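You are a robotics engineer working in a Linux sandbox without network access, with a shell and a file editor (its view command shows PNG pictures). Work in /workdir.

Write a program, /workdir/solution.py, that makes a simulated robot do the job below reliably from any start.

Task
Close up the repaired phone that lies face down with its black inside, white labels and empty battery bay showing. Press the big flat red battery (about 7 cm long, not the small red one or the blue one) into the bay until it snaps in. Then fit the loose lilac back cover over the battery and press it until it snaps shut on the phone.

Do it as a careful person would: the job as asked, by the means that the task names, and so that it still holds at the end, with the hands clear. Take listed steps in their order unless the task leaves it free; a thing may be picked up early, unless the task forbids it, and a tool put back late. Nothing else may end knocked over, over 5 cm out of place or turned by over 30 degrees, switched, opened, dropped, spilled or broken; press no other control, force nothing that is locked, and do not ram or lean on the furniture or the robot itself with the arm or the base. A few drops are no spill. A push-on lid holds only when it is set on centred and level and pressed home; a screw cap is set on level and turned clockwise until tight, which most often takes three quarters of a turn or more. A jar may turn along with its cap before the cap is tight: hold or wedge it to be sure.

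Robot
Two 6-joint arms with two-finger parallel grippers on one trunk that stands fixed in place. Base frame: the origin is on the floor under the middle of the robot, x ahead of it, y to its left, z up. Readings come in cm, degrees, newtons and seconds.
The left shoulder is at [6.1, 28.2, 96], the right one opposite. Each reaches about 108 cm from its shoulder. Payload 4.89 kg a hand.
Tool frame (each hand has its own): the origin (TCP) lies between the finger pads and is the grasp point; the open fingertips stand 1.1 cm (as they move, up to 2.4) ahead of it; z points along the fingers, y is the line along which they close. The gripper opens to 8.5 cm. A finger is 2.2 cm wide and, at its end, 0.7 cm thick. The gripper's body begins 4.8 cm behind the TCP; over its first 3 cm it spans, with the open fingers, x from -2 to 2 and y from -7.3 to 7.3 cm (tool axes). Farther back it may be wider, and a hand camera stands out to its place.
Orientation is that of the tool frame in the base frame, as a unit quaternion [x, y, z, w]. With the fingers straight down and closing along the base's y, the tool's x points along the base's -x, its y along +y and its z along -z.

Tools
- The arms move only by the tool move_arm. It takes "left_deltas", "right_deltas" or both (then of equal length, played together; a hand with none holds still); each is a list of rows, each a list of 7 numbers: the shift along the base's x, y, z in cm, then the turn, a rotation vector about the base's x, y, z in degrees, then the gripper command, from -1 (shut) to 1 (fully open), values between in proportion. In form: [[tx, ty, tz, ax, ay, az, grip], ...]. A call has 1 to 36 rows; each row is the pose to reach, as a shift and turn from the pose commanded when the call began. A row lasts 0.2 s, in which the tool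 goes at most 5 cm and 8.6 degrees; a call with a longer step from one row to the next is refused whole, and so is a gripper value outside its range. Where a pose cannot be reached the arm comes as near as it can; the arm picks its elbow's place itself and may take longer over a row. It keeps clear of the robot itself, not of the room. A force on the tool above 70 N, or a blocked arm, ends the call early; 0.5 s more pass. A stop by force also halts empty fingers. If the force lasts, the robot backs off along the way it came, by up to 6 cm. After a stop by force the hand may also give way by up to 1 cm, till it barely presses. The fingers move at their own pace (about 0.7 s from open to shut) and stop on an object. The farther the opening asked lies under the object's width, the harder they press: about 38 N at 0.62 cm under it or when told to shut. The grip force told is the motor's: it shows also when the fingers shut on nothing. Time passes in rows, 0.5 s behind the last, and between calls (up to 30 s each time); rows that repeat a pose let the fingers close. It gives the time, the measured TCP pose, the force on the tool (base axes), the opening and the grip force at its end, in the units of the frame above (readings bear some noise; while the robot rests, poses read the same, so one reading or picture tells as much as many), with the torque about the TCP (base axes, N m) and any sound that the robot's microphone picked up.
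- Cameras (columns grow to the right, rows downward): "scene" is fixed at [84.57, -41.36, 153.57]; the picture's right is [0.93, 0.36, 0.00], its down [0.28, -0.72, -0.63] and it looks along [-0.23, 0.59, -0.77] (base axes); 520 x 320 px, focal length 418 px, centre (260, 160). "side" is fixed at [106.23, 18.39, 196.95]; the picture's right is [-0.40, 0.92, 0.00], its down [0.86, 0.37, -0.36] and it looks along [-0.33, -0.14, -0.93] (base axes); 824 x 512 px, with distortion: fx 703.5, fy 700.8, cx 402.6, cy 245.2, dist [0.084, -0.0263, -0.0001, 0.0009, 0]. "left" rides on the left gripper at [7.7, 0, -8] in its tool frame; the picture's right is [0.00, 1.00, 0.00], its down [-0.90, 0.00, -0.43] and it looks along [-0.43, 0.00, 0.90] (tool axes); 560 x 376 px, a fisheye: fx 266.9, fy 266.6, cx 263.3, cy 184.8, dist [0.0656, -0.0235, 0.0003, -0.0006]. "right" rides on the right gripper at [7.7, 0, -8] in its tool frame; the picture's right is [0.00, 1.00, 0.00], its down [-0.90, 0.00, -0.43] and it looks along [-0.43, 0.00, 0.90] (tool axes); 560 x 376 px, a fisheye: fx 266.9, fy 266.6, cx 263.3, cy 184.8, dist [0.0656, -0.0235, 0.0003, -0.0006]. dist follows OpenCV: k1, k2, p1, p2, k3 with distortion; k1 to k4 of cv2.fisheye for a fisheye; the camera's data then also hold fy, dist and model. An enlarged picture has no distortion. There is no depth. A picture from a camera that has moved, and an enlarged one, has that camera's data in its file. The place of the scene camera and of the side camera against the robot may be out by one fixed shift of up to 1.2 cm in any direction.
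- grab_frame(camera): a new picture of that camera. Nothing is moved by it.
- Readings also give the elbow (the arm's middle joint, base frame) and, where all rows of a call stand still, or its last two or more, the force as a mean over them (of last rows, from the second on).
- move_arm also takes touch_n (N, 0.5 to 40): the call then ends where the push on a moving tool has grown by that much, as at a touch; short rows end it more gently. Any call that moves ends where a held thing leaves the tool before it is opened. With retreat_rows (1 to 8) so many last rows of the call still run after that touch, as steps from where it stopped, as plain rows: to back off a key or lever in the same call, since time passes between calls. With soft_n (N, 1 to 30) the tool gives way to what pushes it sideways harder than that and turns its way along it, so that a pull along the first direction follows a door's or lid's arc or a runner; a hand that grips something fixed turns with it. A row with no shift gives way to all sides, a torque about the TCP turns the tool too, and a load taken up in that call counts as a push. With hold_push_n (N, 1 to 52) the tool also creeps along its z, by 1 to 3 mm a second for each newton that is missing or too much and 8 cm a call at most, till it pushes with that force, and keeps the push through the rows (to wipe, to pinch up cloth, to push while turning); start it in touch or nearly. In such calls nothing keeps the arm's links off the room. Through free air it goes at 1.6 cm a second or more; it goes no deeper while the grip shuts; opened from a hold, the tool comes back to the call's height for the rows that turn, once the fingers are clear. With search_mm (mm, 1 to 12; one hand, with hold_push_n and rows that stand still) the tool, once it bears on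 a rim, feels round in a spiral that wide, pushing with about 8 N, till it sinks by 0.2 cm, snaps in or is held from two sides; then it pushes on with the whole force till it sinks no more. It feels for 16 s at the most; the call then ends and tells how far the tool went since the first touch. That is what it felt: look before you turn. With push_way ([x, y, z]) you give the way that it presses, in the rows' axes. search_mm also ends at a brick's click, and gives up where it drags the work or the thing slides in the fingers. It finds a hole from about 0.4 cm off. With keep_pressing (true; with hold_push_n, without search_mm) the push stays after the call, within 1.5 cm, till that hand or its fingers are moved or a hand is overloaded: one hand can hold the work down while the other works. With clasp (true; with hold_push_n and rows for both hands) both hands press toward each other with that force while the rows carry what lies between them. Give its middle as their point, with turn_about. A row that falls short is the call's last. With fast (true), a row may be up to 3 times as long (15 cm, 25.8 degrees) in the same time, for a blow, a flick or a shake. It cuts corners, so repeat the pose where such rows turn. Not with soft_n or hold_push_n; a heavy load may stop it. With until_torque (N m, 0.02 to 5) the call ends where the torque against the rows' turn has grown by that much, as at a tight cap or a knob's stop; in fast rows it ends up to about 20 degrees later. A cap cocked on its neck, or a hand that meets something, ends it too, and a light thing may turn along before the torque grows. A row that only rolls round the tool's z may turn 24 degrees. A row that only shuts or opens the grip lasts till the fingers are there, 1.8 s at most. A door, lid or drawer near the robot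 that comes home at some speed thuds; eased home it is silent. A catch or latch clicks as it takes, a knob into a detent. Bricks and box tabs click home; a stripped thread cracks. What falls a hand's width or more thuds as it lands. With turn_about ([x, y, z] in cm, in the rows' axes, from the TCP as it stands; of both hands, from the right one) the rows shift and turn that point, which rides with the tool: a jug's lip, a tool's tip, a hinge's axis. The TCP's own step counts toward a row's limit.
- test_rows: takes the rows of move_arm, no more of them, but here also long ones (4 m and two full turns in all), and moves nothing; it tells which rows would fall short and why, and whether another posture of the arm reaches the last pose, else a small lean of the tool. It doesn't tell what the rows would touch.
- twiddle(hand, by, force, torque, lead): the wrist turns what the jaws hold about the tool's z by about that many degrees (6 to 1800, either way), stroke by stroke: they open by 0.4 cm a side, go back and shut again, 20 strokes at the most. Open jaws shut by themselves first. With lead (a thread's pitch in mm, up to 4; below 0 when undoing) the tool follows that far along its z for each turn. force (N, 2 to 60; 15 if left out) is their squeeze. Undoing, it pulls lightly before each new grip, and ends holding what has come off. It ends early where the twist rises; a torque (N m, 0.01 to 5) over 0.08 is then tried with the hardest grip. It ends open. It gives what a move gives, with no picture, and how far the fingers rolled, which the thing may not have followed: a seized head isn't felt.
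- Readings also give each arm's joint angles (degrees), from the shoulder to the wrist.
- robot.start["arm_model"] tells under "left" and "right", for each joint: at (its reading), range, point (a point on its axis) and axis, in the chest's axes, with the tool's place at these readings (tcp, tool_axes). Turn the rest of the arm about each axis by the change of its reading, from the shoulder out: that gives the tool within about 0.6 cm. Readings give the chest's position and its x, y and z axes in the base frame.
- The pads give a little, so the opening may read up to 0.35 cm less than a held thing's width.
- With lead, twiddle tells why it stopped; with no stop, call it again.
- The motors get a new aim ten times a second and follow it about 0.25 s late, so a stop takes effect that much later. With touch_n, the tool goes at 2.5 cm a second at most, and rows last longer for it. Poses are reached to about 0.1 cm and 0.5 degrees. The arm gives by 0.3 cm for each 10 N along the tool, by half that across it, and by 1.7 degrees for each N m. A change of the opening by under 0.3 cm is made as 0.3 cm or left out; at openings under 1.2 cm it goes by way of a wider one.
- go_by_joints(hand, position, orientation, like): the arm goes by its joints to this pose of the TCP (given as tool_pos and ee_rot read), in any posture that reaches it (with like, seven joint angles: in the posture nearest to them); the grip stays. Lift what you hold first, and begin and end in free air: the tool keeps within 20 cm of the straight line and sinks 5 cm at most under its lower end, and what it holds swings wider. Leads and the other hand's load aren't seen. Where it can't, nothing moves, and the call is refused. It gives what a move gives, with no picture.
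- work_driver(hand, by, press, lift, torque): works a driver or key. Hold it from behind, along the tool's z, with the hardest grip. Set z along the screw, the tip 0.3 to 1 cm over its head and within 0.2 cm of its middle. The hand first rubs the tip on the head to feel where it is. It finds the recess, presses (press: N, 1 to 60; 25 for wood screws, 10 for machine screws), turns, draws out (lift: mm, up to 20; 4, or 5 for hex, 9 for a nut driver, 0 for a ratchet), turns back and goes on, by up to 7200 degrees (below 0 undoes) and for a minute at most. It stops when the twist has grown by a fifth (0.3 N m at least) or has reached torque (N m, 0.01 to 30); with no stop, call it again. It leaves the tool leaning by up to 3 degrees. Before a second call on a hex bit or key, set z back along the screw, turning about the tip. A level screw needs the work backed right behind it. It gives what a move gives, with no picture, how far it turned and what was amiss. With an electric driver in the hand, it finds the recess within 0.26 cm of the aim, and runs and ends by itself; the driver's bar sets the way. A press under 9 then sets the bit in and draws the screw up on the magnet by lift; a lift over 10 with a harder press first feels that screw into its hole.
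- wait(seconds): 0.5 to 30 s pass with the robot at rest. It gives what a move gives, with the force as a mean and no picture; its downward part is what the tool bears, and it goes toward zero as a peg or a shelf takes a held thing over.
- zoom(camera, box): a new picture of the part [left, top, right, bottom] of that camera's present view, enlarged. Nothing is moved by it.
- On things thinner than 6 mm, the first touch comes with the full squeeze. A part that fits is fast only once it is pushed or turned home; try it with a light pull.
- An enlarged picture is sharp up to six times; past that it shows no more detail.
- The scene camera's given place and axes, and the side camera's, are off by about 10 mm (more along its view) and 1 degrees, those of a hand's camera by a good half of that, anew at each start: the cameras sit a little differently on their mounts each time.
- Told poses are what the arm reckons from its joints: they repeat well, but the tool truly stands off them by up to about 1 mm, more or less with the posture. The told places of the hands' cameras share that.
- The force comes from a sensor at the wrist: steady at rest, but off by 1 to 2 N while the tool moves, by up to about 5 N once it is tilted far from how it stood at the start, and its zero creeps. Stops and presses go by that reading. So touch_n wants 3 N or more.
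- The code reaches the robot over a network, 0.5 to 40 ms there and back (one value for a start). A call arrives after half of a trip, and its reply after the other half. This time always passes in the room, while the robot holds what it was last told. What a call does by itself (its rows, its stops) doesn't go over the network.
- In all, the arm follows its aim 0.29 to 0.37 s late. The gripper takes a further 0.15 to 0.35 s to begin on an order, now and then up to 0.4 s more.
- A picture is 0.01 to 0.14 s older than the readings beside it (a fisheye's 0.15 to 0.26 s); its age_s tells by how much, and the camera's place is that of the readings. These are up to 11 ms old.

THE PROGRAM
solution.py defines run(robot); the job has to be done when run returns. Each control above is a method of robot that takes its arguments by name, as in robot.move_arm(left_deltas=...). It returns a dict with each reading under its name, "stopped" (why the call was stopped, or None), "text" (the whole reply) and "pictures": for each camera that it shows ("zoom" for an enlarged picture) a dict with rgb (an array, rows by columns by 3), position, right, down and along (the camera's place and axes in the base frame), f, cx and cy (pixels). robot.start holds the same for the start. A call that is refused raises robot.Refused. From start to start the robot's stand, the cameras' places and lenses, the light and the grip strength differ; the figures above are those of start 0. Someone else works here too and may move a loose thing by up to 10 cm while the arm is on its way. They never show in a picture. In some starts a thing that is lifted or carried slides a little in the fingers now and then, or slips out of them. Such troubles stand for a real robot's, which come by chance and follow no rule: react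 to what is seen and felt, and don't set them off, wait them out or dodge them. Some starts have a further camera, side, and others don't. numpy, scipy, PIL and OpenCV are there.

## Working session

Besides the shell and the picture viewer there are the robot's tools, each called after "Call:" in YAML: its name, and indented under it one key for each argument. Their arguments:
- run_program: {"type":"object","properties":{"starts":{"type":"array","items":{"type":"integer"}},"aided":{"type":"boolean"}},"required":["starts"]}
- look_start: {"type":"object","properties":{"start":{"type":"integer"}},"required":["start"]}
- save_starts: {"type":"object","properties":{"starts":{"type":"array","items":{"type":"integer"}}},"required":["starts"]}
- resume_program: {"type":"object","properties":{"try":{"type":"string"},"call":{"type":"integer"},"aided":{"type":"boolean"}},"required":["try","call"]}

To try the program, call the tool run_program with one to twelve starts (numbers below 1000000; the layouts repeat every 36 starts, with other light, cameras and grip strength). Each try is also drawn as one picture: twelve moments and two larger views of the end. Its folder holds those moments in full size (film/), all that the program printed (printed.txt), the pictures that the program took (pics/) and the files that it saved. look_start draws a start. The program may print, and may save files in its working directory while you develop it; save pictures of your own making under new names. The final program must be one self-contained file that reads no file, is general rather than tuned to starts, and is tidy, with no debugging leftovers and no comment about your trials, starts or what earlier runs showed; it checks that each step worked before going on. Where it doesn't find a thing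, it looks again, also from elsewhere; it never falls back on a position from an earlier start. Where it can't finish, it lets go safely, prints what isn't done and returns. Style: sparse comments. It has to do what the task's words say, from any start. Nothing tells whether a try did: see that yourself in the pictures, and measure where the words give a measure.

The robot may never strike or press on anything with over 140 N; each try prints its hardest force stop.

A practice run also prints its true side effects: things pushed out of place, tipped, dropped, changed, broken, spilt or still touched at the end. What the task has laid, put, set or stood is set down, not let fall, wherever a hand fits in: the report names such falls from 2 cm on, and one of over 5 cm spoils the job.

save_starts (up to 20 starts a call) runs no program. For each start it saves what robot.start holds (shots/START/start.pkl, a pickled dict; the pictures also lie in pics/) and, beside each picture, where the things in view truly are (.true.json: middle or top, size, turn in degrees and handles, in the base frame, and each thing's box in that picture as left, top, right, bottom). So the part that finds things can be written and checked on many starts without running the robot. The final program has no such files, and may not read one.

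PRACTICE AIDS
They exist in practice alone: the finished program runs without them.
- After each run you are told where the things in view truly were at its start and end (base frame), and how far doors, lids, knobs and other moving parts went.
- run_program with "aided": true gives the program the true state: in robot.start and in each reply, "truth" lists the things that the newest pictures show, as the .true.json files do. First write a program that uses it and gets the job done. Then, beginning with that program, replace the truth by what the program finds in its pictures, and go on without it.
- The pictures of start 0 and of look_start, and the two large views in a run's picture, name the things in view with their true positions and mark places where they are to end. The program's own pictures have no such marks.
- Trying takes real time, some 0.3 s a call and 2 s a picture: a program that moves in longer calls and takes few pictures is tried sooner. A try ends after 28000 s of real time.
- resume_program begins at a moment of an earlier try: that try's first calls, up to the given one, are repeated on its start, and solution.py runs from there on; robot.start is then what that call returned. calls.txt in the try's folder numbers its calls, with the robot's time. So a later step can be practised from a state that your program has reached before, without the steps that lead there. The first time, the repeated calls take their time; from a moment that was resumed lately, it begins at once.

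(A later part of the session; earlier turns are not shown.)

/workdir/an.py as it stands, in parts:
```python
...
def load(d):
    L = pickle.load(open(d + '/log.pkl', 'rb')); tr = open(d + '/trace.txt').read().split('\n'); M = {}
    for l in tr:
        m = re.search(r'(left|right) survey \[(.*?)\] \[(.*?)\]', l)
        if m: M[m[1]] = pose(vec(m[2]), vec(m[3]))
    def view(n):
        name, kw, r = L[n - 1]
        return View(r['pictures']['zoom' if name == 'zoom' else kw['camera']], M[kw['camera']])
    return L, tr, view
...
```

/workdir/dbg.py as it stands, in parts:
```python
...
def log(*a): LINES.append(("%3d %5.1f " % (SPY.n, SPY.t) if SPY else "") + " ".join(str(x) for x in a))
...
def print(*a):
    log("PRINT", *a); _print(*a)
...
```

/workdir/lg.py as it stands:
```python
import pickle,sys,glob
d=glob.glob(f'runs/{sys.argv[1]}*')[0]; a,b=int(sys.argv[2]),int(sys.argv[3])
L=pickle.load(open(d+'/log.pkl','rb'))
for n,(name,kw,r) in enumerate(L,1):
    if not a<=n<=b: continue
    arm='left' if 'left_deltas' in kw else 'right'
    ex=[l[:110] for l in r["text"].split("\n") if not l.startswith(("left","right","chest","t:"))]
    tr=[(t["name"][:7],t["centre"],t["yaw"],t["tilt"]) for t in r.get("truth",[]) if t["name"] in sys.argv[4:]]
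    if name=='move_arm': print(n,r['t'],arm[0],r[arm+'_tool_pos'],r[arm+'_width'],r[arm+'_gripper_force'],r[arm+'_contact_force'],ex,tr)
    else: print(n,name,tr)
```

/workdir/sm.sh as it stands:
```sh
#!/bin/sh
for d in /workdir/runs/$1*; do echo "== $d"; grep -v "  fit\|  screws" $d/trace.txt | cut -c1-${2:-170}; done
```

```bash
cd /workdir; ./sm.sh 017_start2; python3 lg.py 017_start2 68 106 "back cover" "rear housing" | cut -c1-250
```

```text
== /workdir/runs/017_start2
  8   9.2 right survey [-0.138  0.096 -1.002] [-0.208 -0.178  0.191] 77.95 [365, 184, 262, 104, 209, 293]
 11  16.9 found phone [89.064 -0.053 77.969] h90.03 s0.00
 13  16.9 found battery [ 89.024 -17.002  78.035] h90.01 s0.10
 15  16.9 found cover [89.091 16.981 77.948] h89.98 s0.01
 16  16.9 stance right 0 15
 18  34.6 above [ 89.013 -17.063  78.025] h90.07 s0.31 heights [0.06  0.084 0.074 0.098] [([89.0, -17.0, 78.2], -90.0, 0)]
 20  39.5 bench seen 78.03 felt 77.98 True
 24  44.2 lifted [ 89.04  -17.067  79.824] h90.05 s0.52 4.76
 27  46.8 phone [89.056 -0.095 77.885] h89.99 s0.00 z -0.10 [([89.0, 0.0, 79.1], -90.0, 0)]
 31  49.5  hover [-0.039  0.012  0.002] h0.02 s0.55
 33  52.2  touch [-0.038  0.009  0.386] h0.02 s0.49 heights [1.26  1.231 1.302 1.273] tool 79.21
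 35  54.9 stance right 0 15
 37  56.2 above [89.014 -0.498 78.896] h90.13 s0.21 heights [0.908 0.925 0.9   0.917] [([89.0, -0.4, 79.2], -90.0, 0)]
 43  66.4  press 0 [-2.6, -0.7, 13.2] snaps 1
 47  72.3 above [89.052 -0.458 78.902] h90.13 s0.41 heights [0.894 0.927 0.911 0.943] [([89.0, -0.4, 79.2], -90.0, 0)]
 58  87.5 left survey [0.293 0.183 1.198] [0.065 0.174 0.344] 78.1 [278, 200, 386, 93, 196, 276]
 58  87.5 stance left 180 15
 60  93.0 above [88.997 16.883 78.168] h89.84 s0.17 heights [0.086 0.079 0.052 0.045] [([89.0, 17.0, 78.2], -90.0, 0)]
 62  97.9 bench seen 78.17 felt 78.09 True
 66 102.6 lifted [88.944 16.868 79.948] h89.87 s0.15 5.56
 68 104.7 PRINT cover: stopped in row 7 (left hand): the held thing left the tool; the commanded pose is now the measured one
 72 108.8 found cover [85.558  9.118 79.424] h119.90 s3.40
 73 108.8 stance left 180 15
 75 113.3 above [85.347  9.036 79.414] h121.63 s3.28 heights [1.662 1.398 1.246 0.982] [([85.4, 9.2, 79.6], -58.0, 3)]
 80 120.5 lifted [85.344  8.983 79.858] h122.08 s1.63 5.56
 85 122.9 phone [87.728 -4.431 78.109] h65.48 s0.00 z 0.02 [([87.8, -4.3, 79.1], -115.0, 0)]
 89 122.9 PRINT cover: the phone is not to be seen
 95 136.4 found cover [89.068  5.403 78.902] h90.37 s6.86
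105 136.4 PRINT Stopped: the cover or its seat is out of reach.
106 142.2 PRINT Not done: snapping in the cover.
68 104.7 l [89.08, 5.35, 82.25] 4.79 0.3 [-0.2, -0.1, 0.5] ['heard: pop', 'stopped in row 7 (left hand): the held thing left the tool; the commanded pose is now the measured one'] [('rear ho', [89.0, -0.3, 79.1], -89.0, 0), ('back co', [87.3, 9.2, 79
69 106.3 l [89.07, 5.31, 87.12] 4.76 0.1 [0.0, -0.2, -0.2] [] [('rear ho', [89.0, -0.3, 79.1], -90.0, 0), ('back co', [86.4, 9.3, 79.6], -67.0, 3)]
70 108.8 l [89.07, 5.3, 87.12] 8.52 0.1 [0.0, 0.0, 0.1] [] [('rear ho', [89.0, -0.3, 79.1], -90.0, 0), ('back co', [85.8, 9.2, 79.6], -62.0, 3)]
71 grab_frame [('rear ho', [89.0, -0.3, 79.1], -90.0, 0), ('back co', [85.8, 9.2, 79.6], -62.0, 3)]
72 zoom [('rear ho', [89.0, -0.3, 79.1], -90.0, 0), ('back co', [85.6, 9.2, 79.6], -60.0, 3)]
73 test_rows [('rear ho', [89.0, -0.3, 79.1], -90.0, 0), ('back co', [85.4, 9.2, 79.6], -59.0, 3)]
74 113.3 l [85.49, 8.97, 85.77] 7.33 0.1 [0.6, -0.1, 0.2] [] [('rear ho', [89.0, -0.3, 79.1], -90.0, 0), ('back co', [85.4, 9.2, 79.6], -58.0, 3)]
75 zoom [('rear ho', [89.0, -0.3, 79.1], -90.0, 0), ('back co', [85.4, 9.2, 79.6], -58.0, 3)]
76 114.4 l [85.31, 8.84, 83.7] 7.33 0.1 [0.0, 0.1, 0.6] [] [('rear ho', [89.0, -0.3, 79.1], -90.0, 0), ('back co', [85.4, 9.2, 79.6], -58.0, 3)]
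77 117.0 l [85.29, 8.85, 81.68] 7.33 0.1 [0.3, -0.1, 0.4] [] [('rear ho', [89.0, -0.3, 79.1], -90.0, 0), ('back co', [85.4, 9.2, 79.6], -58.0, 3)]
78 119.3 l [85.29, 8.86, 81.7] 5.56 34.5 [0.3, -0.2, 0.8] ['heard: snap'] [('rear ho', [89.0, -0.3, 79.1], -89.0, 0), ('back co', [85.3, 9.1, 79.5], -58.0, 5)]
79 120.5 l [85.49, 8.83, 82.24] 5.56 34.1 [0.3, -0.3, -0.6] [] [('rear ho', [89.0, -0.3, 79.3], -89.0, 5), ('back co', [85.4, 9.1, 80.0], -58.0, 1)]
80 zoom [('rear ho', [89.0, -0.3, 79.3], -89.0, 5), ('back co', [85.4, 9.1, 80.0], -58.0, 1)]
81 test_rows [('rear ho', [89.0, -0.3, 79.3], -89.0, 5), ('back co', [85.4, 9.1, 80.0], -58.0, 1)]
82 122.9 l [89.13, 5.22, 82.4] 5.56 33.9 [0.3, 0.1, -0.5] [] [('rear ho', [87.6, -4.3, 79.4], -114.0, 6), ('back co', [89.1, 5.6, 80.2], -89.0, 0)]
83 zoom [('rear ho', [87.6, -4.3, 79.4], -114.0, 6), ('back co', [89.1, 5.6, 80.2], -89.0, 0)]
84 grab_frame [('rear ho', [87.8, -4.3, 79.1], -115.0, 0), ('back co', [89.1, 5.6, 80.2], -89.0, 0)]
85 zoom [('rear ho', [87.8, -4.3, 79.1], -115.0, 0), ('back co', [89.1, 5.6, 80.2], -89.0, 0)]
86 test_rows [('rear ho', [87.8, -4.3, 79.1], -115.0, 0), ('back co', [89.1, 5.6, 80.2], -89.0, 0)]
87 test_rows [('rear ho', [87.8, -4.3, 79.1], -115.0, 0), ('back co', [89.1, 5.6, 80.2], -89.0, 0)]
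88 test_rows [('rear ho', [87.8, -4.3, 79.1], -115.0, 0), ('back co', [89.1, 5.6, 80.2], -89.0, 0)]
89 test_rows [('rear ho', [87.8, -4.3, 79.1], -115.0, 0), ('back co', [89.1, 5.6, 80.2], -89.0, 0)]
90 130.2 l [89.15, 5.21, 81.21] 5.56 33.5 [0.0, -0.5, 1.5] ['stopped in row 13 (left hand): the force on the tool changed by as much as was asked; the commanded pose now l'] [('rear ho', [87.8, -4.3, 79.1], -115.0, 0), ('back co', [89.1, 5.5, 79.1], 
91 132.5 l [89.15, 5.21, 81.21] 7.12 0.0 [0.3, -0.1, 0.7] [] [('rear ho', [87.8, -4.3, 79.1], -115.0, 0), ('back co', [89.1, 5.5, 79.0], -89.0, 7)]
92 134.1 l [89.16, 5.22, 87.08] 7.12 0.1 [-0.1, 0.0, -0.4] [] [('rear ho', [87.8, -4.3, 79.1], -115.0, 0), ('back co', [89.1, 5.5, 79.0], -89.0, 7)]
93 136.4 l [89.16, 5.22, 87.08] 8.52 0.0 [0.2, -0.3, 0.0] [] [('rear ho', [87.8, -4.3, 79.1], -115.0, 0), ('back co', [89.1, 5.5, 79.0], -89.0, 7)]
94 grab_frame [('rear ho', [87.8, -4.3, 79.1], -115.0, 0), ('back co', [89.1, 5.5, 79.0], -89.0, 7)]
95 zoom [('rear ho', [87.8, -4.3, 79.1], -115.0, 0), ('back co', [89.1, 5.5, 79.0], -89.0, 7)]
96 test_rows [('rear ho', [87.8, -4.3, 79.1], -115.0, 0), ('back co', [89.1, 5.5, 79.0], -89.0, 7)]
97 test_rows [('rear ho', [87.8, -4.3, 79.1], -115.0, 0), ('back co', [89.1, 5.5, 79.0], -89.0, 7)]
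98 test_rows [('rear ho', [87.8, -4.3, 79.1], -115.0, 0), ('back co', [89.1, 5.5, 79.0], -89.0, 7)]
99 test_rows [('rear ho', [87.8, -4.3, 79.1], -115.0, 0), ('back co', [89.1, 5.5, 79.0], -89.0, 7)]
100 test_rows [('rear ho', [87.8, -4.3, 79.1], -115.0, 0), ('back co', [89.1, 5.5, 79.0], -89.0, 7)]
101 test_rows [('rear ho', [87.8, -4.3, 79.1], -115.0, 0), ('back co', [89.1, 5.5, 79.0], -89.0, 7)]
102 test_rows [('rear ho', [87.8, -4.3, 79.1], -115.0, 0), ('back co', [89.1, 5.5, 79.0], -89.0, 7)]
103 test_rows [('rear ho', [87.8, -4.3, 79.1], -115.0, 0), ('back co', [89.1, 5.5, 79.0], -89.0, 7)]
104 test_rows [('rear ho', [87.8, -4.3, 79.1], -115.0, 0), ('back co', [89.1, 5.5, 79.0], -89.0, 7)]
105 test_rows [('rear ho', [87.8, -4.3, 79.1], -115.0, 0), ('back co', [89.1, 5.5, 79.0], -89.0, 7)]
106 142.2 l [57.46, 27.85, 101.85] 8.52 0.0 [0.0, -0.7, 0.2] [] [('rear ho', [87.8, -4.3, 79.1], -115.0, 0), ('back co', [89.1, 5.5, 79.0], -89.0, 7)]
```

View /workdir/runs/017_start2/film.png

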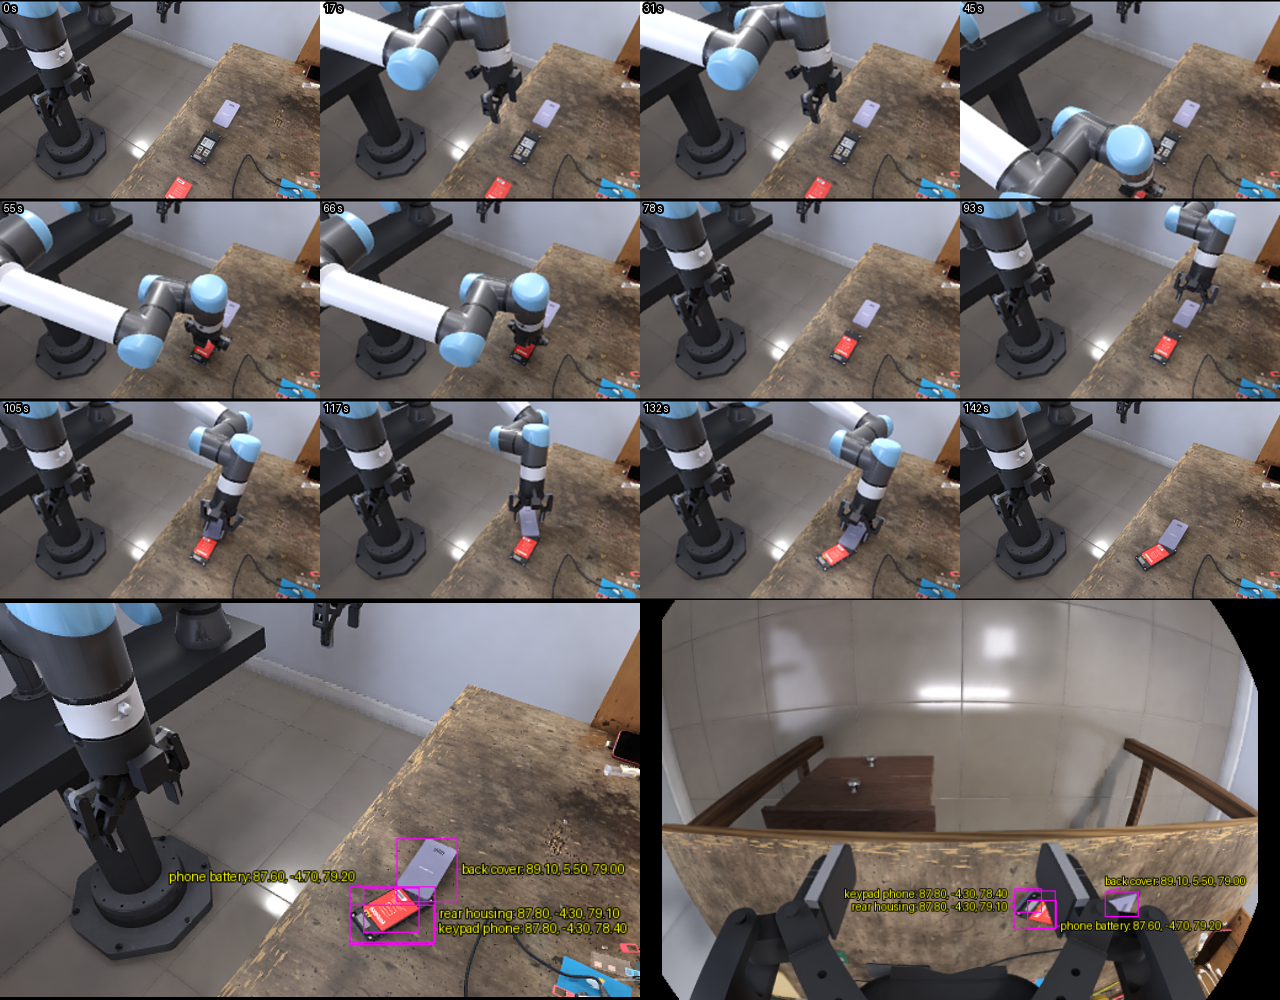

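```bash
cd /workdir && cat > pv.py <<'EOF'
import sys,pickle,glob,cv2,numpy as np
d=glob.glob(f'runs/{sys.argv[1]}*')[0]; L=pickle.load(open(d+'/log.pkl','rb')); o=[]
for n in map(int,sys.argv[2:]):
    name,kw,r=L[n-1]
    i=r['pictures']['zoom' if name=='zoom' else kw['camera']]['rgb'][...,::-1]
    c=np.zeros((560,560,3),np.uint8); c[:i.shape[0],:i.shape[1]]=i[:560,:560]; cv2.putText(c,str(n),(5,18),0,.6,(0,255,255),1); o.append(c)
k=min(3,len(o))
while len(o)%k: o.append(o[0]*0)
cv2.imwrite('m1.png',np.vstack([np.hstack(o[j:j+k]) for j in range(0,len(o),k)]))
EOF
python3 pv.py 017_start2 71 72 75 80 83 85; python3 - <<'EOF'
import pickle,glob
for d in ('017_start2','017_start0','017_start6'):
    L=pickle.load(open(f'/workdir/runs/{d}/log.pkl','rb'))
    for n,(name,kw,r) in enumerate(L,1):
        if r.get('heard') or 'left the tool' in (r.get('stopped') or ''):
            h='left' if 'left_deltas' in kw else 'right'
            print(d,n,r['t'],r.get('heard'),(r['stopped'] or '')[:40],r[h+'_tool_pos'],len(kw[h+'_deltas']),[(t['name'],t['centre'],t['yaw'],t['tilt']) for t in r['truth'] if t['name'] in('phone battery','back cover','rear housing')])
EOF
```

```text
017_start2 43 66.4 snap  [88.99, -0.05, 82.01] 2 [('rear housing', [89.0, 0.0, 79.1], -90.0, 0), ('phone battery', [89.0, -0.4, 79.2], -90.0, 0), ('back cover', [89.0, 17.0, 78.2], -90.0, 0)]
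017_start2 68 104.7 pop stopped in row 7 (left hand): the held t [89.08, 5.35, 82.25] 8 [('rear housing', [89.0, -0.3, 79.1], -89.0, 0), ('back cover', [87.3, 9.2, 79.6], -75.0, 3), ('phone battery', [89.0, -0.7, 79.2], -89.0, 1)]
017_start2 78 119.3 snap  [85.29, 8.86, 81.7] 6 [('rear housing', [89.0, -0.3, 79.1], -89.0, 0), ('back cover', [85.3, 9.1, 79.5], -58.0, 5), ('phone battery', [89.0, -0.7, 79.2], -89.0, 0)]
017_start0 47 67.8 snap  [83.97, 5.16, 82.01] 2 [('rear housing', [84.0, 5.0, 79.1], -90.0, 0), ('phone battery', [84.0, 4.6, 79.2], -90.0, 0), ('back cover', [84.0, 22.0, 78.2], -90.0, 0)]
017_start0 72 106.2 None stopped in row 8 (left hand): the held t [84.06, 10.44, 82.11] 8 [('rear housing', [84.0, 5.0, 79.1], -90.0, 0), ('back cover', [83.7, 11.1, 79.4], -88.0, 10), ('phone battery', [84.0, 4.6, 79.2], -90.0, 0)]
017_start0 110 148.5 snap  [83.95, 4.65, 82.07] 2 [('rear housing', [84.1, 5.0, 79.1], -90.0, 0), ('back cover', [84.1, 5.0, 79.3], -90.0, 0), ('phone battery', [84.1, 4.6, 79.2], -90.0, 0)]
017_start6 26 46.1 None stopped in row 6 (right hand): the held  [83.97, -0.85, 82.51] 8 [('rear housing', [84.0, 5.0, 79.1], -90.0, 0), ('phone battery', [84.0, -4.6, 79.0], -91.0, 12), ('back cover', [84.0, 22.0, 78.2], -90.0, 0)]
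017_start6 57 83.5 snap  [84.14, 5.02, 81.95] 2 [('rear housing', [84.1, 5.0, 79.1], -90.0, 0), ('phone battery', [84.1, 4.6, 79.2], -90.0, 0), ('back cover', [84.0, 22.0, 78.2], -90.0, 0)]
017_start6 82 120.9 None stopped in row 8 (left hand): the held t [84.27, 10.25, 82.12] 8 [('rear housing', [84.1, 5.0, 79.1], -90.0, 0), ('back cover', [85.0, 10.4, 79.5], -90.0, 6), ('phone battery', [84.1, 4.6, 79.2], -90.0, 0)]
017_start6 116 159.6 snap  [84.14, 4.46, 82.11] 2 [('rear housing', [84.2, 5.0, 79.1], -90.0, 0), ('back cover', [84.2, 5.0, 79.3], -90.0, 0), ('phone battery', [84.2, 4.6, 79.2], -90.0, 0)]
```

View /workdir/m1.png

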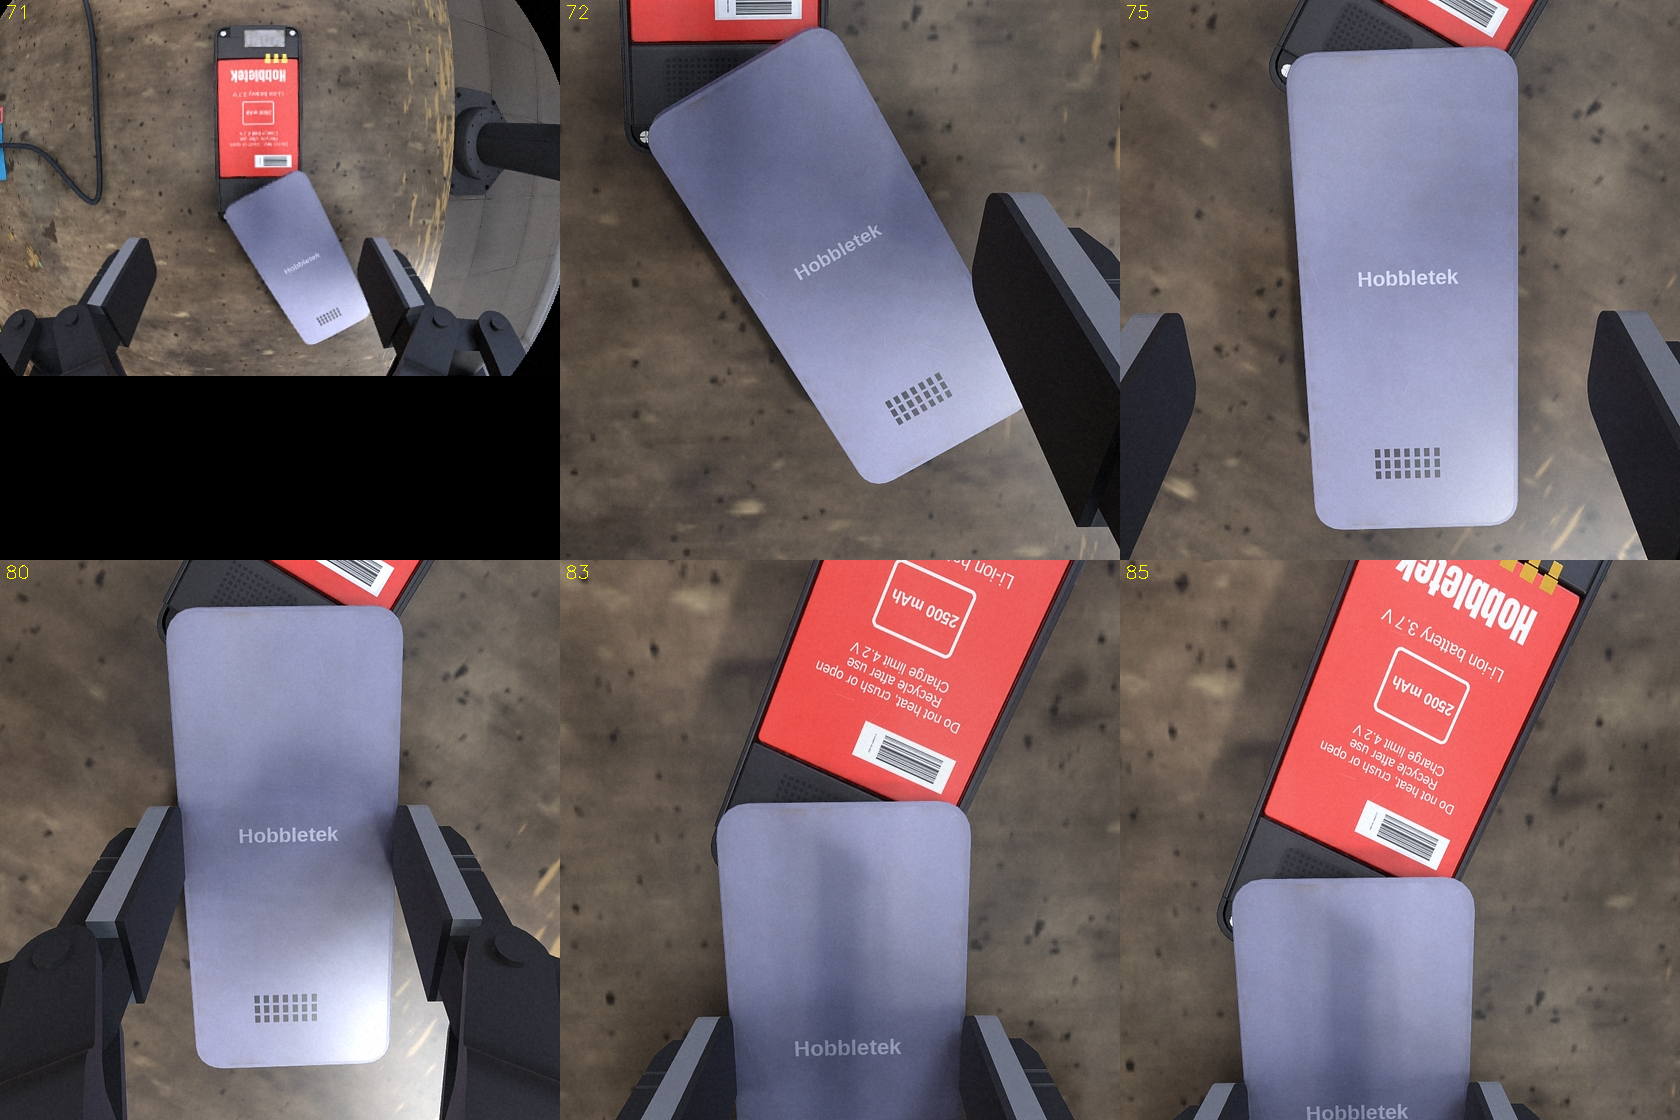

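```bash
cd /workdir && ./sm.sh 017_start0 | sed -n 15,40p; ./sm.sh 017_start6; ./sm.sh 017_start7; ./sm.sh 017_start8; ./sm.sh 017_start9
```

```text
 41  57.9 above [83.96   4.672 78.938] h90.08 s0.31 heights [0.913 0.937 0.926 0.95 ] [([84.0, 4.6, 79.2], -90.0, 0)]
 47  67.8  press 0 [-3.5, -0.2, 12.0] snaps 1
 51  73.7 above [83.983  4.709 78.981] h90.09 s0.57 heights [0.932 0.962 0.986 1.017] [([84.0, 4.6, 79.2], -90.0, 0)]
 62  88.9 left survey [-0.219 -0.39  -1.234] [ 0.698 -0.263 -0.172] 78.08 [462, 202, 374, 89, 216, 437]
 62  88.9 stance left 180 15
 64  94.5 above [83.933 22.083 78.098] h89.87 s0.12 heights [0.028 0.017 0.017 0.006] [([84.0, 22.0, 78.2], -90.0, 0)]
 66  99.4 bench seen 78.10 felt 77.99 True
 70 104.0 lifted [83.799 22.02  79.912] h89.96 s0.21 5.57
 72 106.2 PRINT cover: stopped in row 8 (left hand): the held thing left the tool; the commanded pose is now the measured one
 76 110.5 found cover [83.627 11.116 79.195] h91.51 s9.97
 77 110.5 stance left 180 15
 79 114.4 above [83.582 11.143 79.187] h91.52 s9.93 heights [ 2.406  2.103  0.3   -0.003] [([83.7, 11.1, 79.4], -88.0, 10)]
 84 122.1 lifted [83.438 11.1   79.888] h92.36 s1.41 5.57
 87 123.6 phone [83.912  5.028 77.979] h90.01 s0.00 z -0.01 [([84.0, 5.0, 79.1], -90.0, 0)]
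 91 126.3  hover [-0.012 -0.052 -0.063] h-0.07 s0.08
 95 128.6  hover [-0.013 -0.005  0.059] h-0.07 s0.12
 97 131.3  touch [-0.003 -0.008  0.171] h-0.08 s0.16 heights [1.264 1.249 1.26  1.245] tool 79.27
 99 134.0 stance left 180 15
101 135.2 above [83.929  5.041 79.254] h89.93 s0.22 heights [1.281 1.26  1.277 1.256] [([84.0, 5.0, 79.5], -90.0, 0)]
110 148.5  press 0 [-3.4, 1.6, 23.6] snaps 1
114 154.7 above [83.995  5.047 79.133] h89.93 s0.11 heights [1.153 1.142 1.152 1.142] [([84.1, 5.0, 79.3], -90.0, 0)]
116 160.8 PRINT Done: the battery and the cover have snapped in.
== /workdir/runs/017_start6
  8   9.5 right survey [ 0.089 -0.479  0.441] [ 0.251 -0.128 -0.166] 77.96 [372, 267, 343, 112, 202, 285]
 11  17.0 found phone [84.12   4.903 77.919] h89.84 s0.00
 13  17.0 found battery [ 84.033 -12.059  77.996] h89.80 s0.22
 15  17.0 found cover [84.193 21.918 77.89 ] h89.90 s0.18
 16  17.0 stance right 0 15
 18  34.6 above [ 84.066 -12.11   77.981] h89.85 s0.20 heights [0.011 0.028 0.008 0.025] [([84.0, -12.0, 78.2], -90.0, 0)]
 20  39.5 bench seen 77.98 felt 77.96 True
 24  44.1 lifted [ 84.173 -12.07   79.756] h89.86 s0.28 4.75
 26  46.1 PRINT battery: stopped in row 6 (right hand): the held thing left the tool; the commanded pose is now the measured one
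 30  50.1 found battery [84.029 -4.561 78.773] h88.99 s12.14
 31  50.1 stance right 0 15
 33  54.5 above [84.026 -4.63  78.725] h89.05 s12.16 heights [0.002 0.027 1.497 1.522] [([84.0, -4.6, 79.0], -91.0, 12)]
 38  62.0 lifted [84.114 -4.678 79.804] h89.19 s0.52 4.75
 41  64.0 phone [84.11   4.912 77.889] h89.91 s0.00 z -0.07 [([84.0, 5.0, 79.1], -90.0, 0)]
 45  66.7  hover [0.034 0.031 0.025] h-0.21 s0.12
 47  69.4  touch [ 0.021 -0.002  0.307] h-0.14 s0.06 heights [1.203 1.208 1.2   1.204] tool 79.19
 49  72.1 stance right 0 15
 51  73.4 above [84.117  4.558 78.865] h89.78 s0.36 heights [0.907 0.928 0.875 0.896] [([84.0, 4.6, 79.2], -90.0, 0)]
 57  83.5  press 0 [-2.8, -0.7, 12.4] snaps 1
 61  89.2 above [84.172  4.544 78.915] h89.76 s0.28 heights [0.943 0.966 0.937 0.959] [([84.1, 4.6, 79.2], -90.0, 0)]
 72 103.6 left survey [-0.269 -0.109 -0.764] [-0.262 -0.364 -0.231] 78.07 [427, 251, 384, 91, 214, 414]
 72 103.6 stance left 180 15
 74 108.9 above [84.03  21.911 78.193] h89.83 s0.21 heights [0.149 0.148 0.103 0.102] [([84.0, 22.0, 78.2], -90.0, 0)]
 76 113.7 bench seen 78.19 felt 78.02 True
 80 118.3 lifted [83.955 21.904 79.936] h89.82 s0.18 5.55
 82 120.9 PRINT cover: stopped in row 8 (left hand): the held thing left the tool; the commanded pose is now the measured one
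 86 124.9 found cover [84.96  10.332 79.278] h90.19 s6.34
 87 124.9 stance left 180 15
 89 128.8 above [84.97  10.34  79.258] h90.20 s6.38 heights [1.482 1.945 0.53  0.992] [([85.0, 10.4, 79.5], -90.0, 6)]
 94 135.9 lifted [84.903 10.342 79.85 ] h89.85 s0.29 5.55
 97 137.5 phone [84.085  4.981 78.051] h89.72 s0.00 z 0.03 [([84.1, 5.0, 79.1], -90.0, 0)]
101 140.2  hover [-0.035  0.008 -0.012] h0.16 s0.21
103 142.7  touch [-0.037 -0.072  0.108] h0.17 s0.13 heights [1.237 1.244 1.212 1.219] tool 79.22
105 145.4 stance left 180 15
107 146.7 above [84.123  4.911 79.283] h89.87 s0.18 heights [1.282 1.282 1.242 1.243] [([84.1, 5.0, 79.5], -90.0, 0)]
116 159.6  press 0 [-3.9, -0.2, 23.1] snaps 1
120 165.7 above [84.182  4.953 79.138] h89.90 s0.15 heights [1.134 1.134 1.099 1.1  ] [([84.2, 5.0, 79.3], -90.0, 0)]
122 171.5 PRINT Done: the battery and the cover have snapped in.
== /workdir/runs/017_start7
  8   9.3 right survey [ 0.571 -0.329  0.301] [ 0.316  0.136 -0.081] 77.89 [375, 206, 318, 89, 170, 291]
 11  16.9 found phone [88.954  4.917 77.965] h90.07 s0.00
 13  16.9 found battery [ 88.904 -12.047  78.069] h90.04 s0.12
 15  16.9 found cover [88.955 21.912 77.959] h90.00 s0.03
 18  16.9 stance right 0 25
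 20  34.4 above [ 89.    -12.057  78.096] h90.06 s0.59 heights [0.18  0.229 0.18  0.229] [([89.0, -12.0, 78.2], -90.0, 0)]
 22  39.2 bench seen 78.10 felt 78.01 True
 26  43.9 lifted [ 88.984 -12.037  79.801] h90.05 s0.76 4.77
 29  46.4 phone [89.013  4.917 77.935] h90.04 s0.00 z -0.08 [([89.0, 5.0, 79.1], -90.0, 0)]
 33  49.0  hover [-0.044  0.     0.051] h0.01 s0.35
 35  51.9  touch [-0.046 -0.016  0.363] h-0.03 s0.37 heights [1.267 1.237 1.255 1.225] tool 79.26
 39  54.5 stance right 0 25
 41  55.8 above [88.994  4.508 78.927] h90.58 s0.58 heights [0.907 0.95  0.874 0.917] [([89.0, 4.6, 79.2], -89.0, 0)]
 47  65.3  press 0 [-2.0, -0.6, 11.2] snaps 1
 51  71.2 above [88.97   4.531 78.951] h90.55 s0.53 heights [0.919 0.962 0.91  0.954] [([89.0, 4.6, 79.2], -90.0, 0)]
 62  86.0 left survey [-0.536  0.067  0.291] [ 0.927  0.421 -0.181] 78.06 [464, 287, 423, 112, 225, 415]
 62  86.0 stance left 180 15
 64  92.0 above [88.901 21.925 78.191] h89.96 s0.16 heights [0.153 0.15  0.118 0.116] [([89.0, 22.0, 78.2], -90.0, 0)]
 66  96.8 bench seen 78.19 felt 78.02 True
 70 101.3 lifted [88.76  21.901 79.905] h90.02 s0.06 5.57
 73 103.8 phone [88.883  4.901 78.044] h89.78 s0.00 z 0.02 [([89.0, 5.0, 79.1], -90.0, 0)]
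 77 106.6  hover [-0.037 -0.015 -0.017] h0.22 s0.35
 79 109.1  touch [-0.025 -0.035  0.138] h0.22 s0.28 heights [1.265 1.281 1.213 1.23 ] tool 79.23
 81 111.6 stance left 180 15
 83 112.8 above [88.92   4.871 79.276] h90.01 s0.14 heights [1.265 1.268 1.234 1.237] [([89.0, 4.9, 79.5], -90.0, 0)]
 92 126.3  press 0 [-2.2, 0.4, 22.1] snaps 1
 96 132.8 above [88.966  4.85  79.166] h90.04 s0.15 heights [1.152 1.16  1.123 1.131] [([89.1, 4.9, 79.3], -90.0, 0)]
 98 138.7 PRINT Done: the battery and the cover have snapped in.
== /workdir/runs/017_start8
  8   9.6 right survey [-0.724 -0.41   0.742] [0.398 0.015 0.424] 77.98 [577, 349, 545, 136, 305, 505]
 11  17.2 found phone [88.924 -0.044 78.023] h90.15 s0.00
 13  17.2 found battery [ 88.881 -16.989  78.151] h90.08 s0.11
 15  17.2 found cover [88.929 16.996 77.983] h90.05 s0.10
 16  17.2 stance right 0 15
 18  33.3 above [ 88.927 -17.029  78.114] h90.14 s0.29 heights [0.11  0.13  0.128 0.149] [([89.0, -17.0, 78.2], -90.0, 0)]
 20  38.4 bench seen 78.11 felt 77.99 True
 24  43.2 lifted [ 88.9   -16.998  79.866] h90.07 s0.57 4.77
 27  45.9 phone [88.936 -0.078 77.909] h90.10 s0.00 z -0.08 [([89.0, 0.0, 79.1], -90.0, 0)]
 31  48.8  hover [-0.079  0.02  -0.047] h-0.02 s0.31
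 35  51.5  hover [-0.044  0.    -0.017] h-0.02 s0.31
 37  54.3  touch [-0.043 -0.002  0.361] h-0.02 s0.37 heights [1.234 1.256 1.266 1.288] tool 79.19
 39  57.0 stance right 0 15
 41  58.4 above [88.886 -0.446 78.927] h90.61 s0.15 heights [0.935 0.947 0.933 0.945] [([89.0, -0.4, 79.2], -89.0, 0)]
 47  68.7  press 0 [-1.0, -0.9, 11.4] snaps 1
 51  74.8 above [88.893 -0.454 78.93 ] h90.63 s0.22 heights [0.926 0.937 0.947 0.958] [([89.0, -0.4, 79.2], -89.0, 0)]
 62  90.8 left survey [-0.544 -0.325 -1.328] [-0.23   0.095  0.309] 77.94 [396, 232, 357, 104, 199, 391]
 62  90.8 stance left 180 15
 64  96.5 above [89.    16.987 78.066] h90.07 s0.30 heights [0.155 0.16  0.089 0.094] [([89.0, 17.0, 78.2], -90.0, 0)]
 66 101.4 bench seen 78.07 felt 78.02 True
 70 106.2 lifted [88.992 16.957 79.911] h90.01 s0.22 5.55
 73 108.7 phone [89.031 -0.038 78.068] h90.14 s0.00 z 0.05 [([89.0, 0.0, 79.1], -90.0, 0)]
 77 111.7  hover [ 0.04   0.004 -0.045] h0.38 s0.23
 79 114.4  touch [0.045 0.014 0.079] h0.40 s0.27 heights [1.22  1.242 1.189 1.212] tool 79.20
 81 117.2 stance left 180 15
 83 118.5 above [89.014  0.01  79.243] h90.52 s0.25 heights [1.245 1.253 1.191 1.199] [([89.0, 0.0, 79.5], -90.0, 0)]
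 92 132.2  press 0 [-5.0, 0.6, 21.6] snaps 1
 96 138.5 above [89.041 -0.032 79.134] h90.40 s0.28 heights [1.141 1.146 1.079 1.085] [([89.1, 0.0, 79.3], -90.0, 0)]
 98 144.6 PRINT Done: the battery and the cover have snapped in.
== /workdir/runs/017_start9
  8   9.8 right survey [-0.166  0.183  0.221] [-0.182 -0.385 -0.781] 77.94 [578, 378, 544, 143, 272, 501]
 11  17.5 found phone [83.959  5.053 77.897] h90.17 s0.00
 13  17.5 found battery [ 83.919 -11.888  78.097] h90.22 s0.09
 15  17.5 found cover [83.933 22.031 77.876] h90.19 s0.08
 16  17.5 stance right 0 15
 18  35.4 above [ 83.932 -11.879  78.028] h90.11 s0.52 heights [0.054 0.085 0.098 0.129] [([84.0, -12.0, 78.2], -90.0, 0)]
 20  40.3 bench seen 78.03 felt 77.99 True
 24  45.0 lifted [ 83.867 -11.913  79.849] h90.04 s0.11 4.76
 27  47.6 phone [83.935  5.068 77.851] h90.09 s0.00 z -0.14 [([84.0, 5.0, 79.1], -90.0, 0)]
 31  50.4  hover [-0.02  -0.017 -0.03 ] h-0.03 s0.20
 33  53.0  touch [-0.016 -0.031  0.393] h-0.04 s0.17 heights [1.255 1.248 1.237 1.23 ] tool 79.20
 35  55.6 stance right 0 15
 37  56.9 above [83.932  4.68  78.938] h90.31 s0.35 heights [0.927 0.954 0.943 0.97 ] [([84.0, 4.6, 79.2], -90.0, 0)]
 43  66.9  press 0 [-2.5, -0.4, 12.3] snaps 1
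 47  73.1 above [83.925  4.708 78.972] h90.29 s0.62 heights [0.939 0.983 0.982 1.025] [([84.0, 4.6, 79.2], -90.0, 0)]
 58  88.1 left survey [ 0.013 -0.033 -1.063] [-0.074 -0.286  0.078] 78.13 [345, 161, 274, 76, 173, 324]
 58  88.1 stance left 180 15
 60  93.7 above [84.01  22.062 78.206] h90.02 s0.36 heights [0.116 0.113 0.034 0.031] [([84.0, 22.0, 78.2], -90.0, 0)]
 62  98.6 bench seen 78.21 felt 78.07 True
 66 103.4 lifted [83.978 22.071 79.978] h90.08 s0.31 5.58
 69 105.9 phone [84.035  5.082 78.155] h90.02 s0.00 z 0.08 [([84.0, 5.0, 79.1], -90.0, 0)]
 73 108.8  hover [-0.007 -0.018 -0.049] h-0.01 s0.02
 75 111.3  touch [-0.007 -0.022  0.057] h-0.01 s0.13 heights [1.243 1.243 1.214 1.214] tool 79.28
 77 114.3 stance left 180 15
 79 115.5 above [84.073  5.062 79.336] h90.00 s0.33 heights [1.303 1.298 1.228 1.224] [([84.1, 5.0, 79.5], -90.0, 0)]
 88 129.0  press 0 [-4.9, 0.4, 23.6] snaps 1
 92 135.2 above [84.075  5.05  79.21 ] h90.00 s0.38 heights [1.179 1.18  1.093 1.094] [([84.1, 5.0, 79.3], -90.0, 0)]
 94 141.1 PRINT Done: the battery and the cover have snapped in.
```

```bash
cd /workdir && cat > exp7.py <<'EOF'
import numpy as np
def truth(r):
    return [(t["name"][:6], t["centre"], t["yaw"], t["tilt"]) for t in r.get("truth", []) if t["name"] in ("phone battery", "back cover", "rear housing")]
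def run(robot):
    V = open("/workdir/variant.txt").read().split("\n")
    open("/workdir/variant.txt", "w").write("\n".join(V[1:]))
    up, under, dx = map(float, V[0].split())
    g = 2 * (5.58 - under) / 8.5 - 1
    d = np.array([0.13 + dx, -11.5, up])
    rows = [[float(v) for v in (d[0] * min(k / 6, 1), d[1] * min(k / 6, 1), up * min(k / 2, 1), 0, 0, 0, g)] for k in range(1, 9)]
    r = robot.move_arm(left_deltas=rows)
    print(V[0], r.get("heard"), (r["stopped"] or "")[:20], r["left_tool_pos"], truth(r))
    r = robot.move_arm(left_deltas=[[0, 0, min(k, 4), 0, 0, 0, g] for k in range(1, 12)])
    print(r.get("heard"), (r["stopped"] or "")[:20], truth(r))
EOF
cp exp7.py solution.py; printf "0 0.8 0\n0.7 0.8 0\n1.4 0.8 0\n0 0.3 0\n" > variant.txt
```

```text
(no output)
```

Call:
resume_program:
  try: "017_start2"
  call: 66
  aided: true

```text
start 2: the program ran to its end; ended at 107 s after 2 calls; force stops 0; side effects: none; picture: runs/018_start2/film.png
truly, at the start (base frame, cm): rear housing middle [89.0, 0.0, 79.1], turned -90.0 degrees; phone battery middle [89.0, -17.0, 78.2], turned -90.0 degrees; back cover middle [89.0, 17.0, 78.2], turned -90.0 degrees; keypad phone middle [89.0, 0.0, 78.4], turned -90.0 degrees
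truly, at the end (base frame, cm): rear housing middle [89.0, 0.0, 79.1], turned -90.0 degrees; back cover middle [89.7, 8.8, 79.1], turned -89.0 degrees; phone battery middle [89.0, -0.4, 79.2], turned -90.0 degrees; keypad phone middle [89.0, 0.0, 78.4], turned -90.0 degrees; iron cord middle [105.2, -5.2, 78.6]; SIM adapter middle [113.2, -2.7, 78.1], turned 4.0 degrees; station heat knob middle [114.9, -3.6, 80.7], turned to -120.0 degrees (shut -120.0, open 120.0); plastic card middle [116.6, 0.6, 78.0], turned -178.0 degrees; sticker film middle [117.8, 5.3, 78.1], turned -166.0 degrees; station power switch middle [118.5, -2.0, 81.3], turned to -10.0 degrees (shut -10.0, open 10.0); SIM adapter middle [119.6, 9.6, 78.0], turned -147.0 degrees; carrier tape middle [121.2, 4.7, 78.5], turned -147.0 degrees; rubber gasket middle [121.5, 5.1, 78.7]; soldering station middle [118.8, -5.7, 80.5], turned -148.0 degrees; connector strip middle [121.9, 6.1, 78.1], turned -165.0 degrees; switch flex middle [122.6, 9.6, 78.2], turned -149.0 degrees
truly, parts that move: station heat knob turns from -120 (shut) to 120 (open) degrees: -120 at the start, -120 to -120 on the way, -120 at the end; station power switch turns from -10 (shut) to 10 (open) degrees: -10 at the start, -10 to -10 on the way, -10 at the end
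0 0.8 0 None stopped in row 7 (le [89.13, 5.2, 82.2] [('rear h', [89.0, 0.0, 79.1], -90.0, 0), ('back c', [89.7, 8.8, 79.1], -89.0, 8), ('phone ', [89.0, -0.4, 79.2], -90.0, 0)]
None  [('rear h', [89.0, 0.0, 79.1], -90.0, 0), ('back c', [89.7, 8.8, 79.1], -89.0, 8), ('phone ', [89.0, -0.4, 79.2], -90.0, 0)]
```

Call:
resume_program:
  try: "017_start2"
  call: 66
  aided: true

```text
start 2: the program ran to its end; ended at 108 s after 2 calls; force stops 0; side effects: back cover is still touched; picture: runs/019_start2/film.png
truly, at the start (base frame, cm): rear housing middle [89.0, 0.0, 79.1], turned -90.0 degrees; phone battery middle [89.0, -17.0, 78.2], turned -90.0 degrees; back cover middle [89.0, 17.0, 78.2], turned -90.0 degrees; keypad phone middle [89.0, 0.0, 78.4], turned -90.0 degrees
truly, at the end (base frame, cm): rear housing middle [89.0, 0.0, 79.1], turned -90.0 degrees; back cover middle [89.1, 5.5, 84.8], turned -90.0 degrees; housing screw middle [91.1, 5.8, 78.8], turned -90.0 degrees; housing screw middle [86.8, 5.8, 78.8], turned -90.0 degrees; phone battery middle [89.0, -0.4, 79.2], turned -90.0 degrees; keypad phone middle [89.0, 0.0, 78.4], turned -90.0 degrees; iron cord middle [105.2, -5.2, 78.6]; SIM adapter middle [113.2, -2.7, 78.1], turned 4.0 degrees; station heat knob middle [114.9, -3.6, 80.7], turned to -120.0 degrees (shut -120.0, open 120.0); plastic card middle [116.6, 0.6, 78.0], turned -178.0 degrees; sticker film middle [117.8, 5.3, 78.1], turned -166.0 degrees; charging socket middle [105.5, 29.5, 78.1], turned -80.0 degrees; station power switch middle [118.5, -2.0, 81.3], turned to -10.0 degrees (shut -10.0, open 10.0); SIM adapter middle [119.6, 9.6, 78.0], turned -147.0 degrees; carrier tape middle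 [121.2, 4.7, 78.5], turned -147.0 degrees; rubber gasket middle [121.5, 5.1, 78.7]
truly, parts that move: station heat knob turns from -120 (shut) to 120 (open) degrees: -120 at the start, -120 to -120 on the way, -120 at the end; station power switch turns from -10 (shut) to 10 (open) degrees: -10 at the start, -10 to -10 on the way, -10 at the end
0.7 0.8 0 None  [89.11, 5.23, 82.94] [('rear h', [89.0, 0.0, 79.1], -90.0, 0), ('back c', [89.1, 5.5, 80.8], -90.0, 0), ('phone ', [89.0, -0.4, 79.2], -90.0, 0)]
None  [('rear h', [89.0, 0.0, 79.1], -90.0, 0), ('back c', [89.1, 5.5, 84.8], -90.0, 0), ('phone ', [89.0, -0.4, 79.2], -90.0, 0)]
```

Call:
resume_program:
  try: "017_start2"
  call: 66
  aided: true

```text
start 2: the program ran to its end; ended at 107 s after 2 calls; force stops 0; side effects: none; picture: runs/020_start2/film.png
truly, at the start (base frame, cm): rear housing middle [89.0, 0.0, 79.1], turned -90.0 degrees; phone battery middle [89.0, -17.0, 78.2], turned -90.0 degrees; back cover middle [89.0, 17.0, 78.2], turned -90.0 degrees; keypad phone middle [89.0, 0.0, 78.4], turned -90.0 degrees
truly, at the end (base frame, cm): rear housing middle [89.0, 0.0, 79.1], turned -90.0 degrees; back cover middle [88.1, 6.5, 79.3], turned -88.0 degrees; housing screw middle [91.1, 5.8, 78.8], turned -90.0 degrees; housing screw middle [86.8, 5.8, 78.8], turned -90.0 degrees; phone battery middle [89.0, -0.4, 79.2], turned -90.0 degrees; keypad phone middle [89.0, 0.0, 78.4], turned -90.0 degrees; iron cord middle [105.2, -5.2, 78.6]; SIM adapter middle [113.2, -2.7, 78.1], turned 4.0 degrees; station heat knob middle [114.9, -3.6, 80.7], turned to -120.0 degrees (shut -120.0, open 120.0); plastic card middle [116.6, 0.6, 78.0], turned -178.0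 degrees; sticker film middle [117.8, 5.3, 78.1], turned -166.0 degrees; charging socket middle [105.5, 29.5, 78.1], turned -80.0 degrees; station power switch middle [118.5, -2.0, 81.3], turned to -10.0 degrees (shut -10.0, open 10.0); SIM adapter middle [119.6, 9.6, 78.0], turned -147.0 degrees; carrier tape middle [121.2, 4.7, 78.5], turned -147.0 degrees; rubber gasket middle [121.5, 5.1, 78.7]
truly, parts that move: station heat knob turns from -120 (shut) to 120 (open) degrees: -120 at the start, -120 to -120 on the way, -120 at the end; station power switch turns from -10 (shut) to 10 (open) degrees: -10 at the start, -10 to -10 on the way, -10 at the end
1.4 0.8 0 None stopped in row 8 (le [89.12, 5.2, 83.6] [('rear h', [89.0, 0.0, 79.1], -90.0, 0), ('back c', [88.1, 6.5, 79.3], -88.0, 9), ('phone ', [89.0, -0.4, 79.2], -90.0, 0)]
None  [('rear h', [89.0, 0.0, 79.1], -90.0, 0), ('back c', [88.1, 6.5, 79.3], -88.0, 9), ('phone ', [89.0, -0.4, 79.2], -90.0, 0)]
```

Call:
resume_program:
  try: "017_start2"
  call: 66
  aided: true

```text
start 2: the program ran to its end; ended at 108 s after 2 calls; force stops 0; side effects: back cover is still touched; picture: runs/021_start2/film.png
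truly, at the start (base frame, cm): rear housing middle [89.0, 0.0, 79.1], turned -90.0 degrees; phone battery middle [89.0, -17.0, 78.2], turned -90.0 degrees; back cover middle [89.0, 17.0, 78.2], turned -90.0 degrees; keypad phone middle [89.0, 0.0, 78.4], turned -90.0 degrees
truly, at the end (base frame, cm): rear housing middle [89.0, 0.0, 79.1], turned -90.0 degrees; back cover middle [89.1, 5.5, 84.1], turned -90.0 degrees; housing screw middle [91.1, 5.8, 78.8], turned -90.0 degrees; housing screw middle [86.8, 5.8, 78.8], turned -90.0 degrees; phone battery middle [89.0, -0.4, 79.2], turned -90.0 degrees; keypad phone middle [89.0, 0.0, 78.4], turned -90.0 degrees; iron cord middle [105.2, -5.2, 78.6]; SIM adapter middle [113.2, -2.7, 78.1], turned 4.0 degrees; station heat knob middle [114.9, -3.6, 80.7], turned to -120.0 degrees (shut -120.0, open 120.0); plastic card middle [116.6, 0.6, 78.0], turned -178.0 degrees; sticker film middle [117.8, 5.3, 78.1], turned -166.0 degrees; charging socket middle [105.5, 29.5, 78.1], turned -80.0 degrees; station power switch middle [118.5, -2.0, 81.3], turned to -10.0 degrees (shut -10.0, open 10.0); SIM adapter middle [119.6, 9.6, 78.0], turned -147.0 degrees; carrier tape middle [121.2, 4.7, 78.5], turned -147.0 degrees; rubber gasket middle [121.5, 5.1, 78.7]
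truly, parts that move: station heat knob turns from -120 (shut) to 120 (open) degrees: -120 at the start, -120 to -120 on the way, -120 at the end; station power switch turns from -10 (shut) to 10 (open) degrees: -10 at the start, -10 to -10 on the way, -10 at the end
0 0.3 0 None  [89.12, 5.21, 82.24] [('rear h', [89.0, 0.0, 79.1], -90.0, 0), ('back c', [89.1, 5.5, 80.1], -90.0, 0), ('phone ', [89.0, -0.4, 79.2], -90.0, 0)]
None  [('rear h', [89.0, 0.0, 79.1], -90.0, 0), ('back c', [89.1, 5.5, 84.1], -90.0, 0), ('phone ', [89.0, -0.4, 79.2], -90.0, 0)]
```

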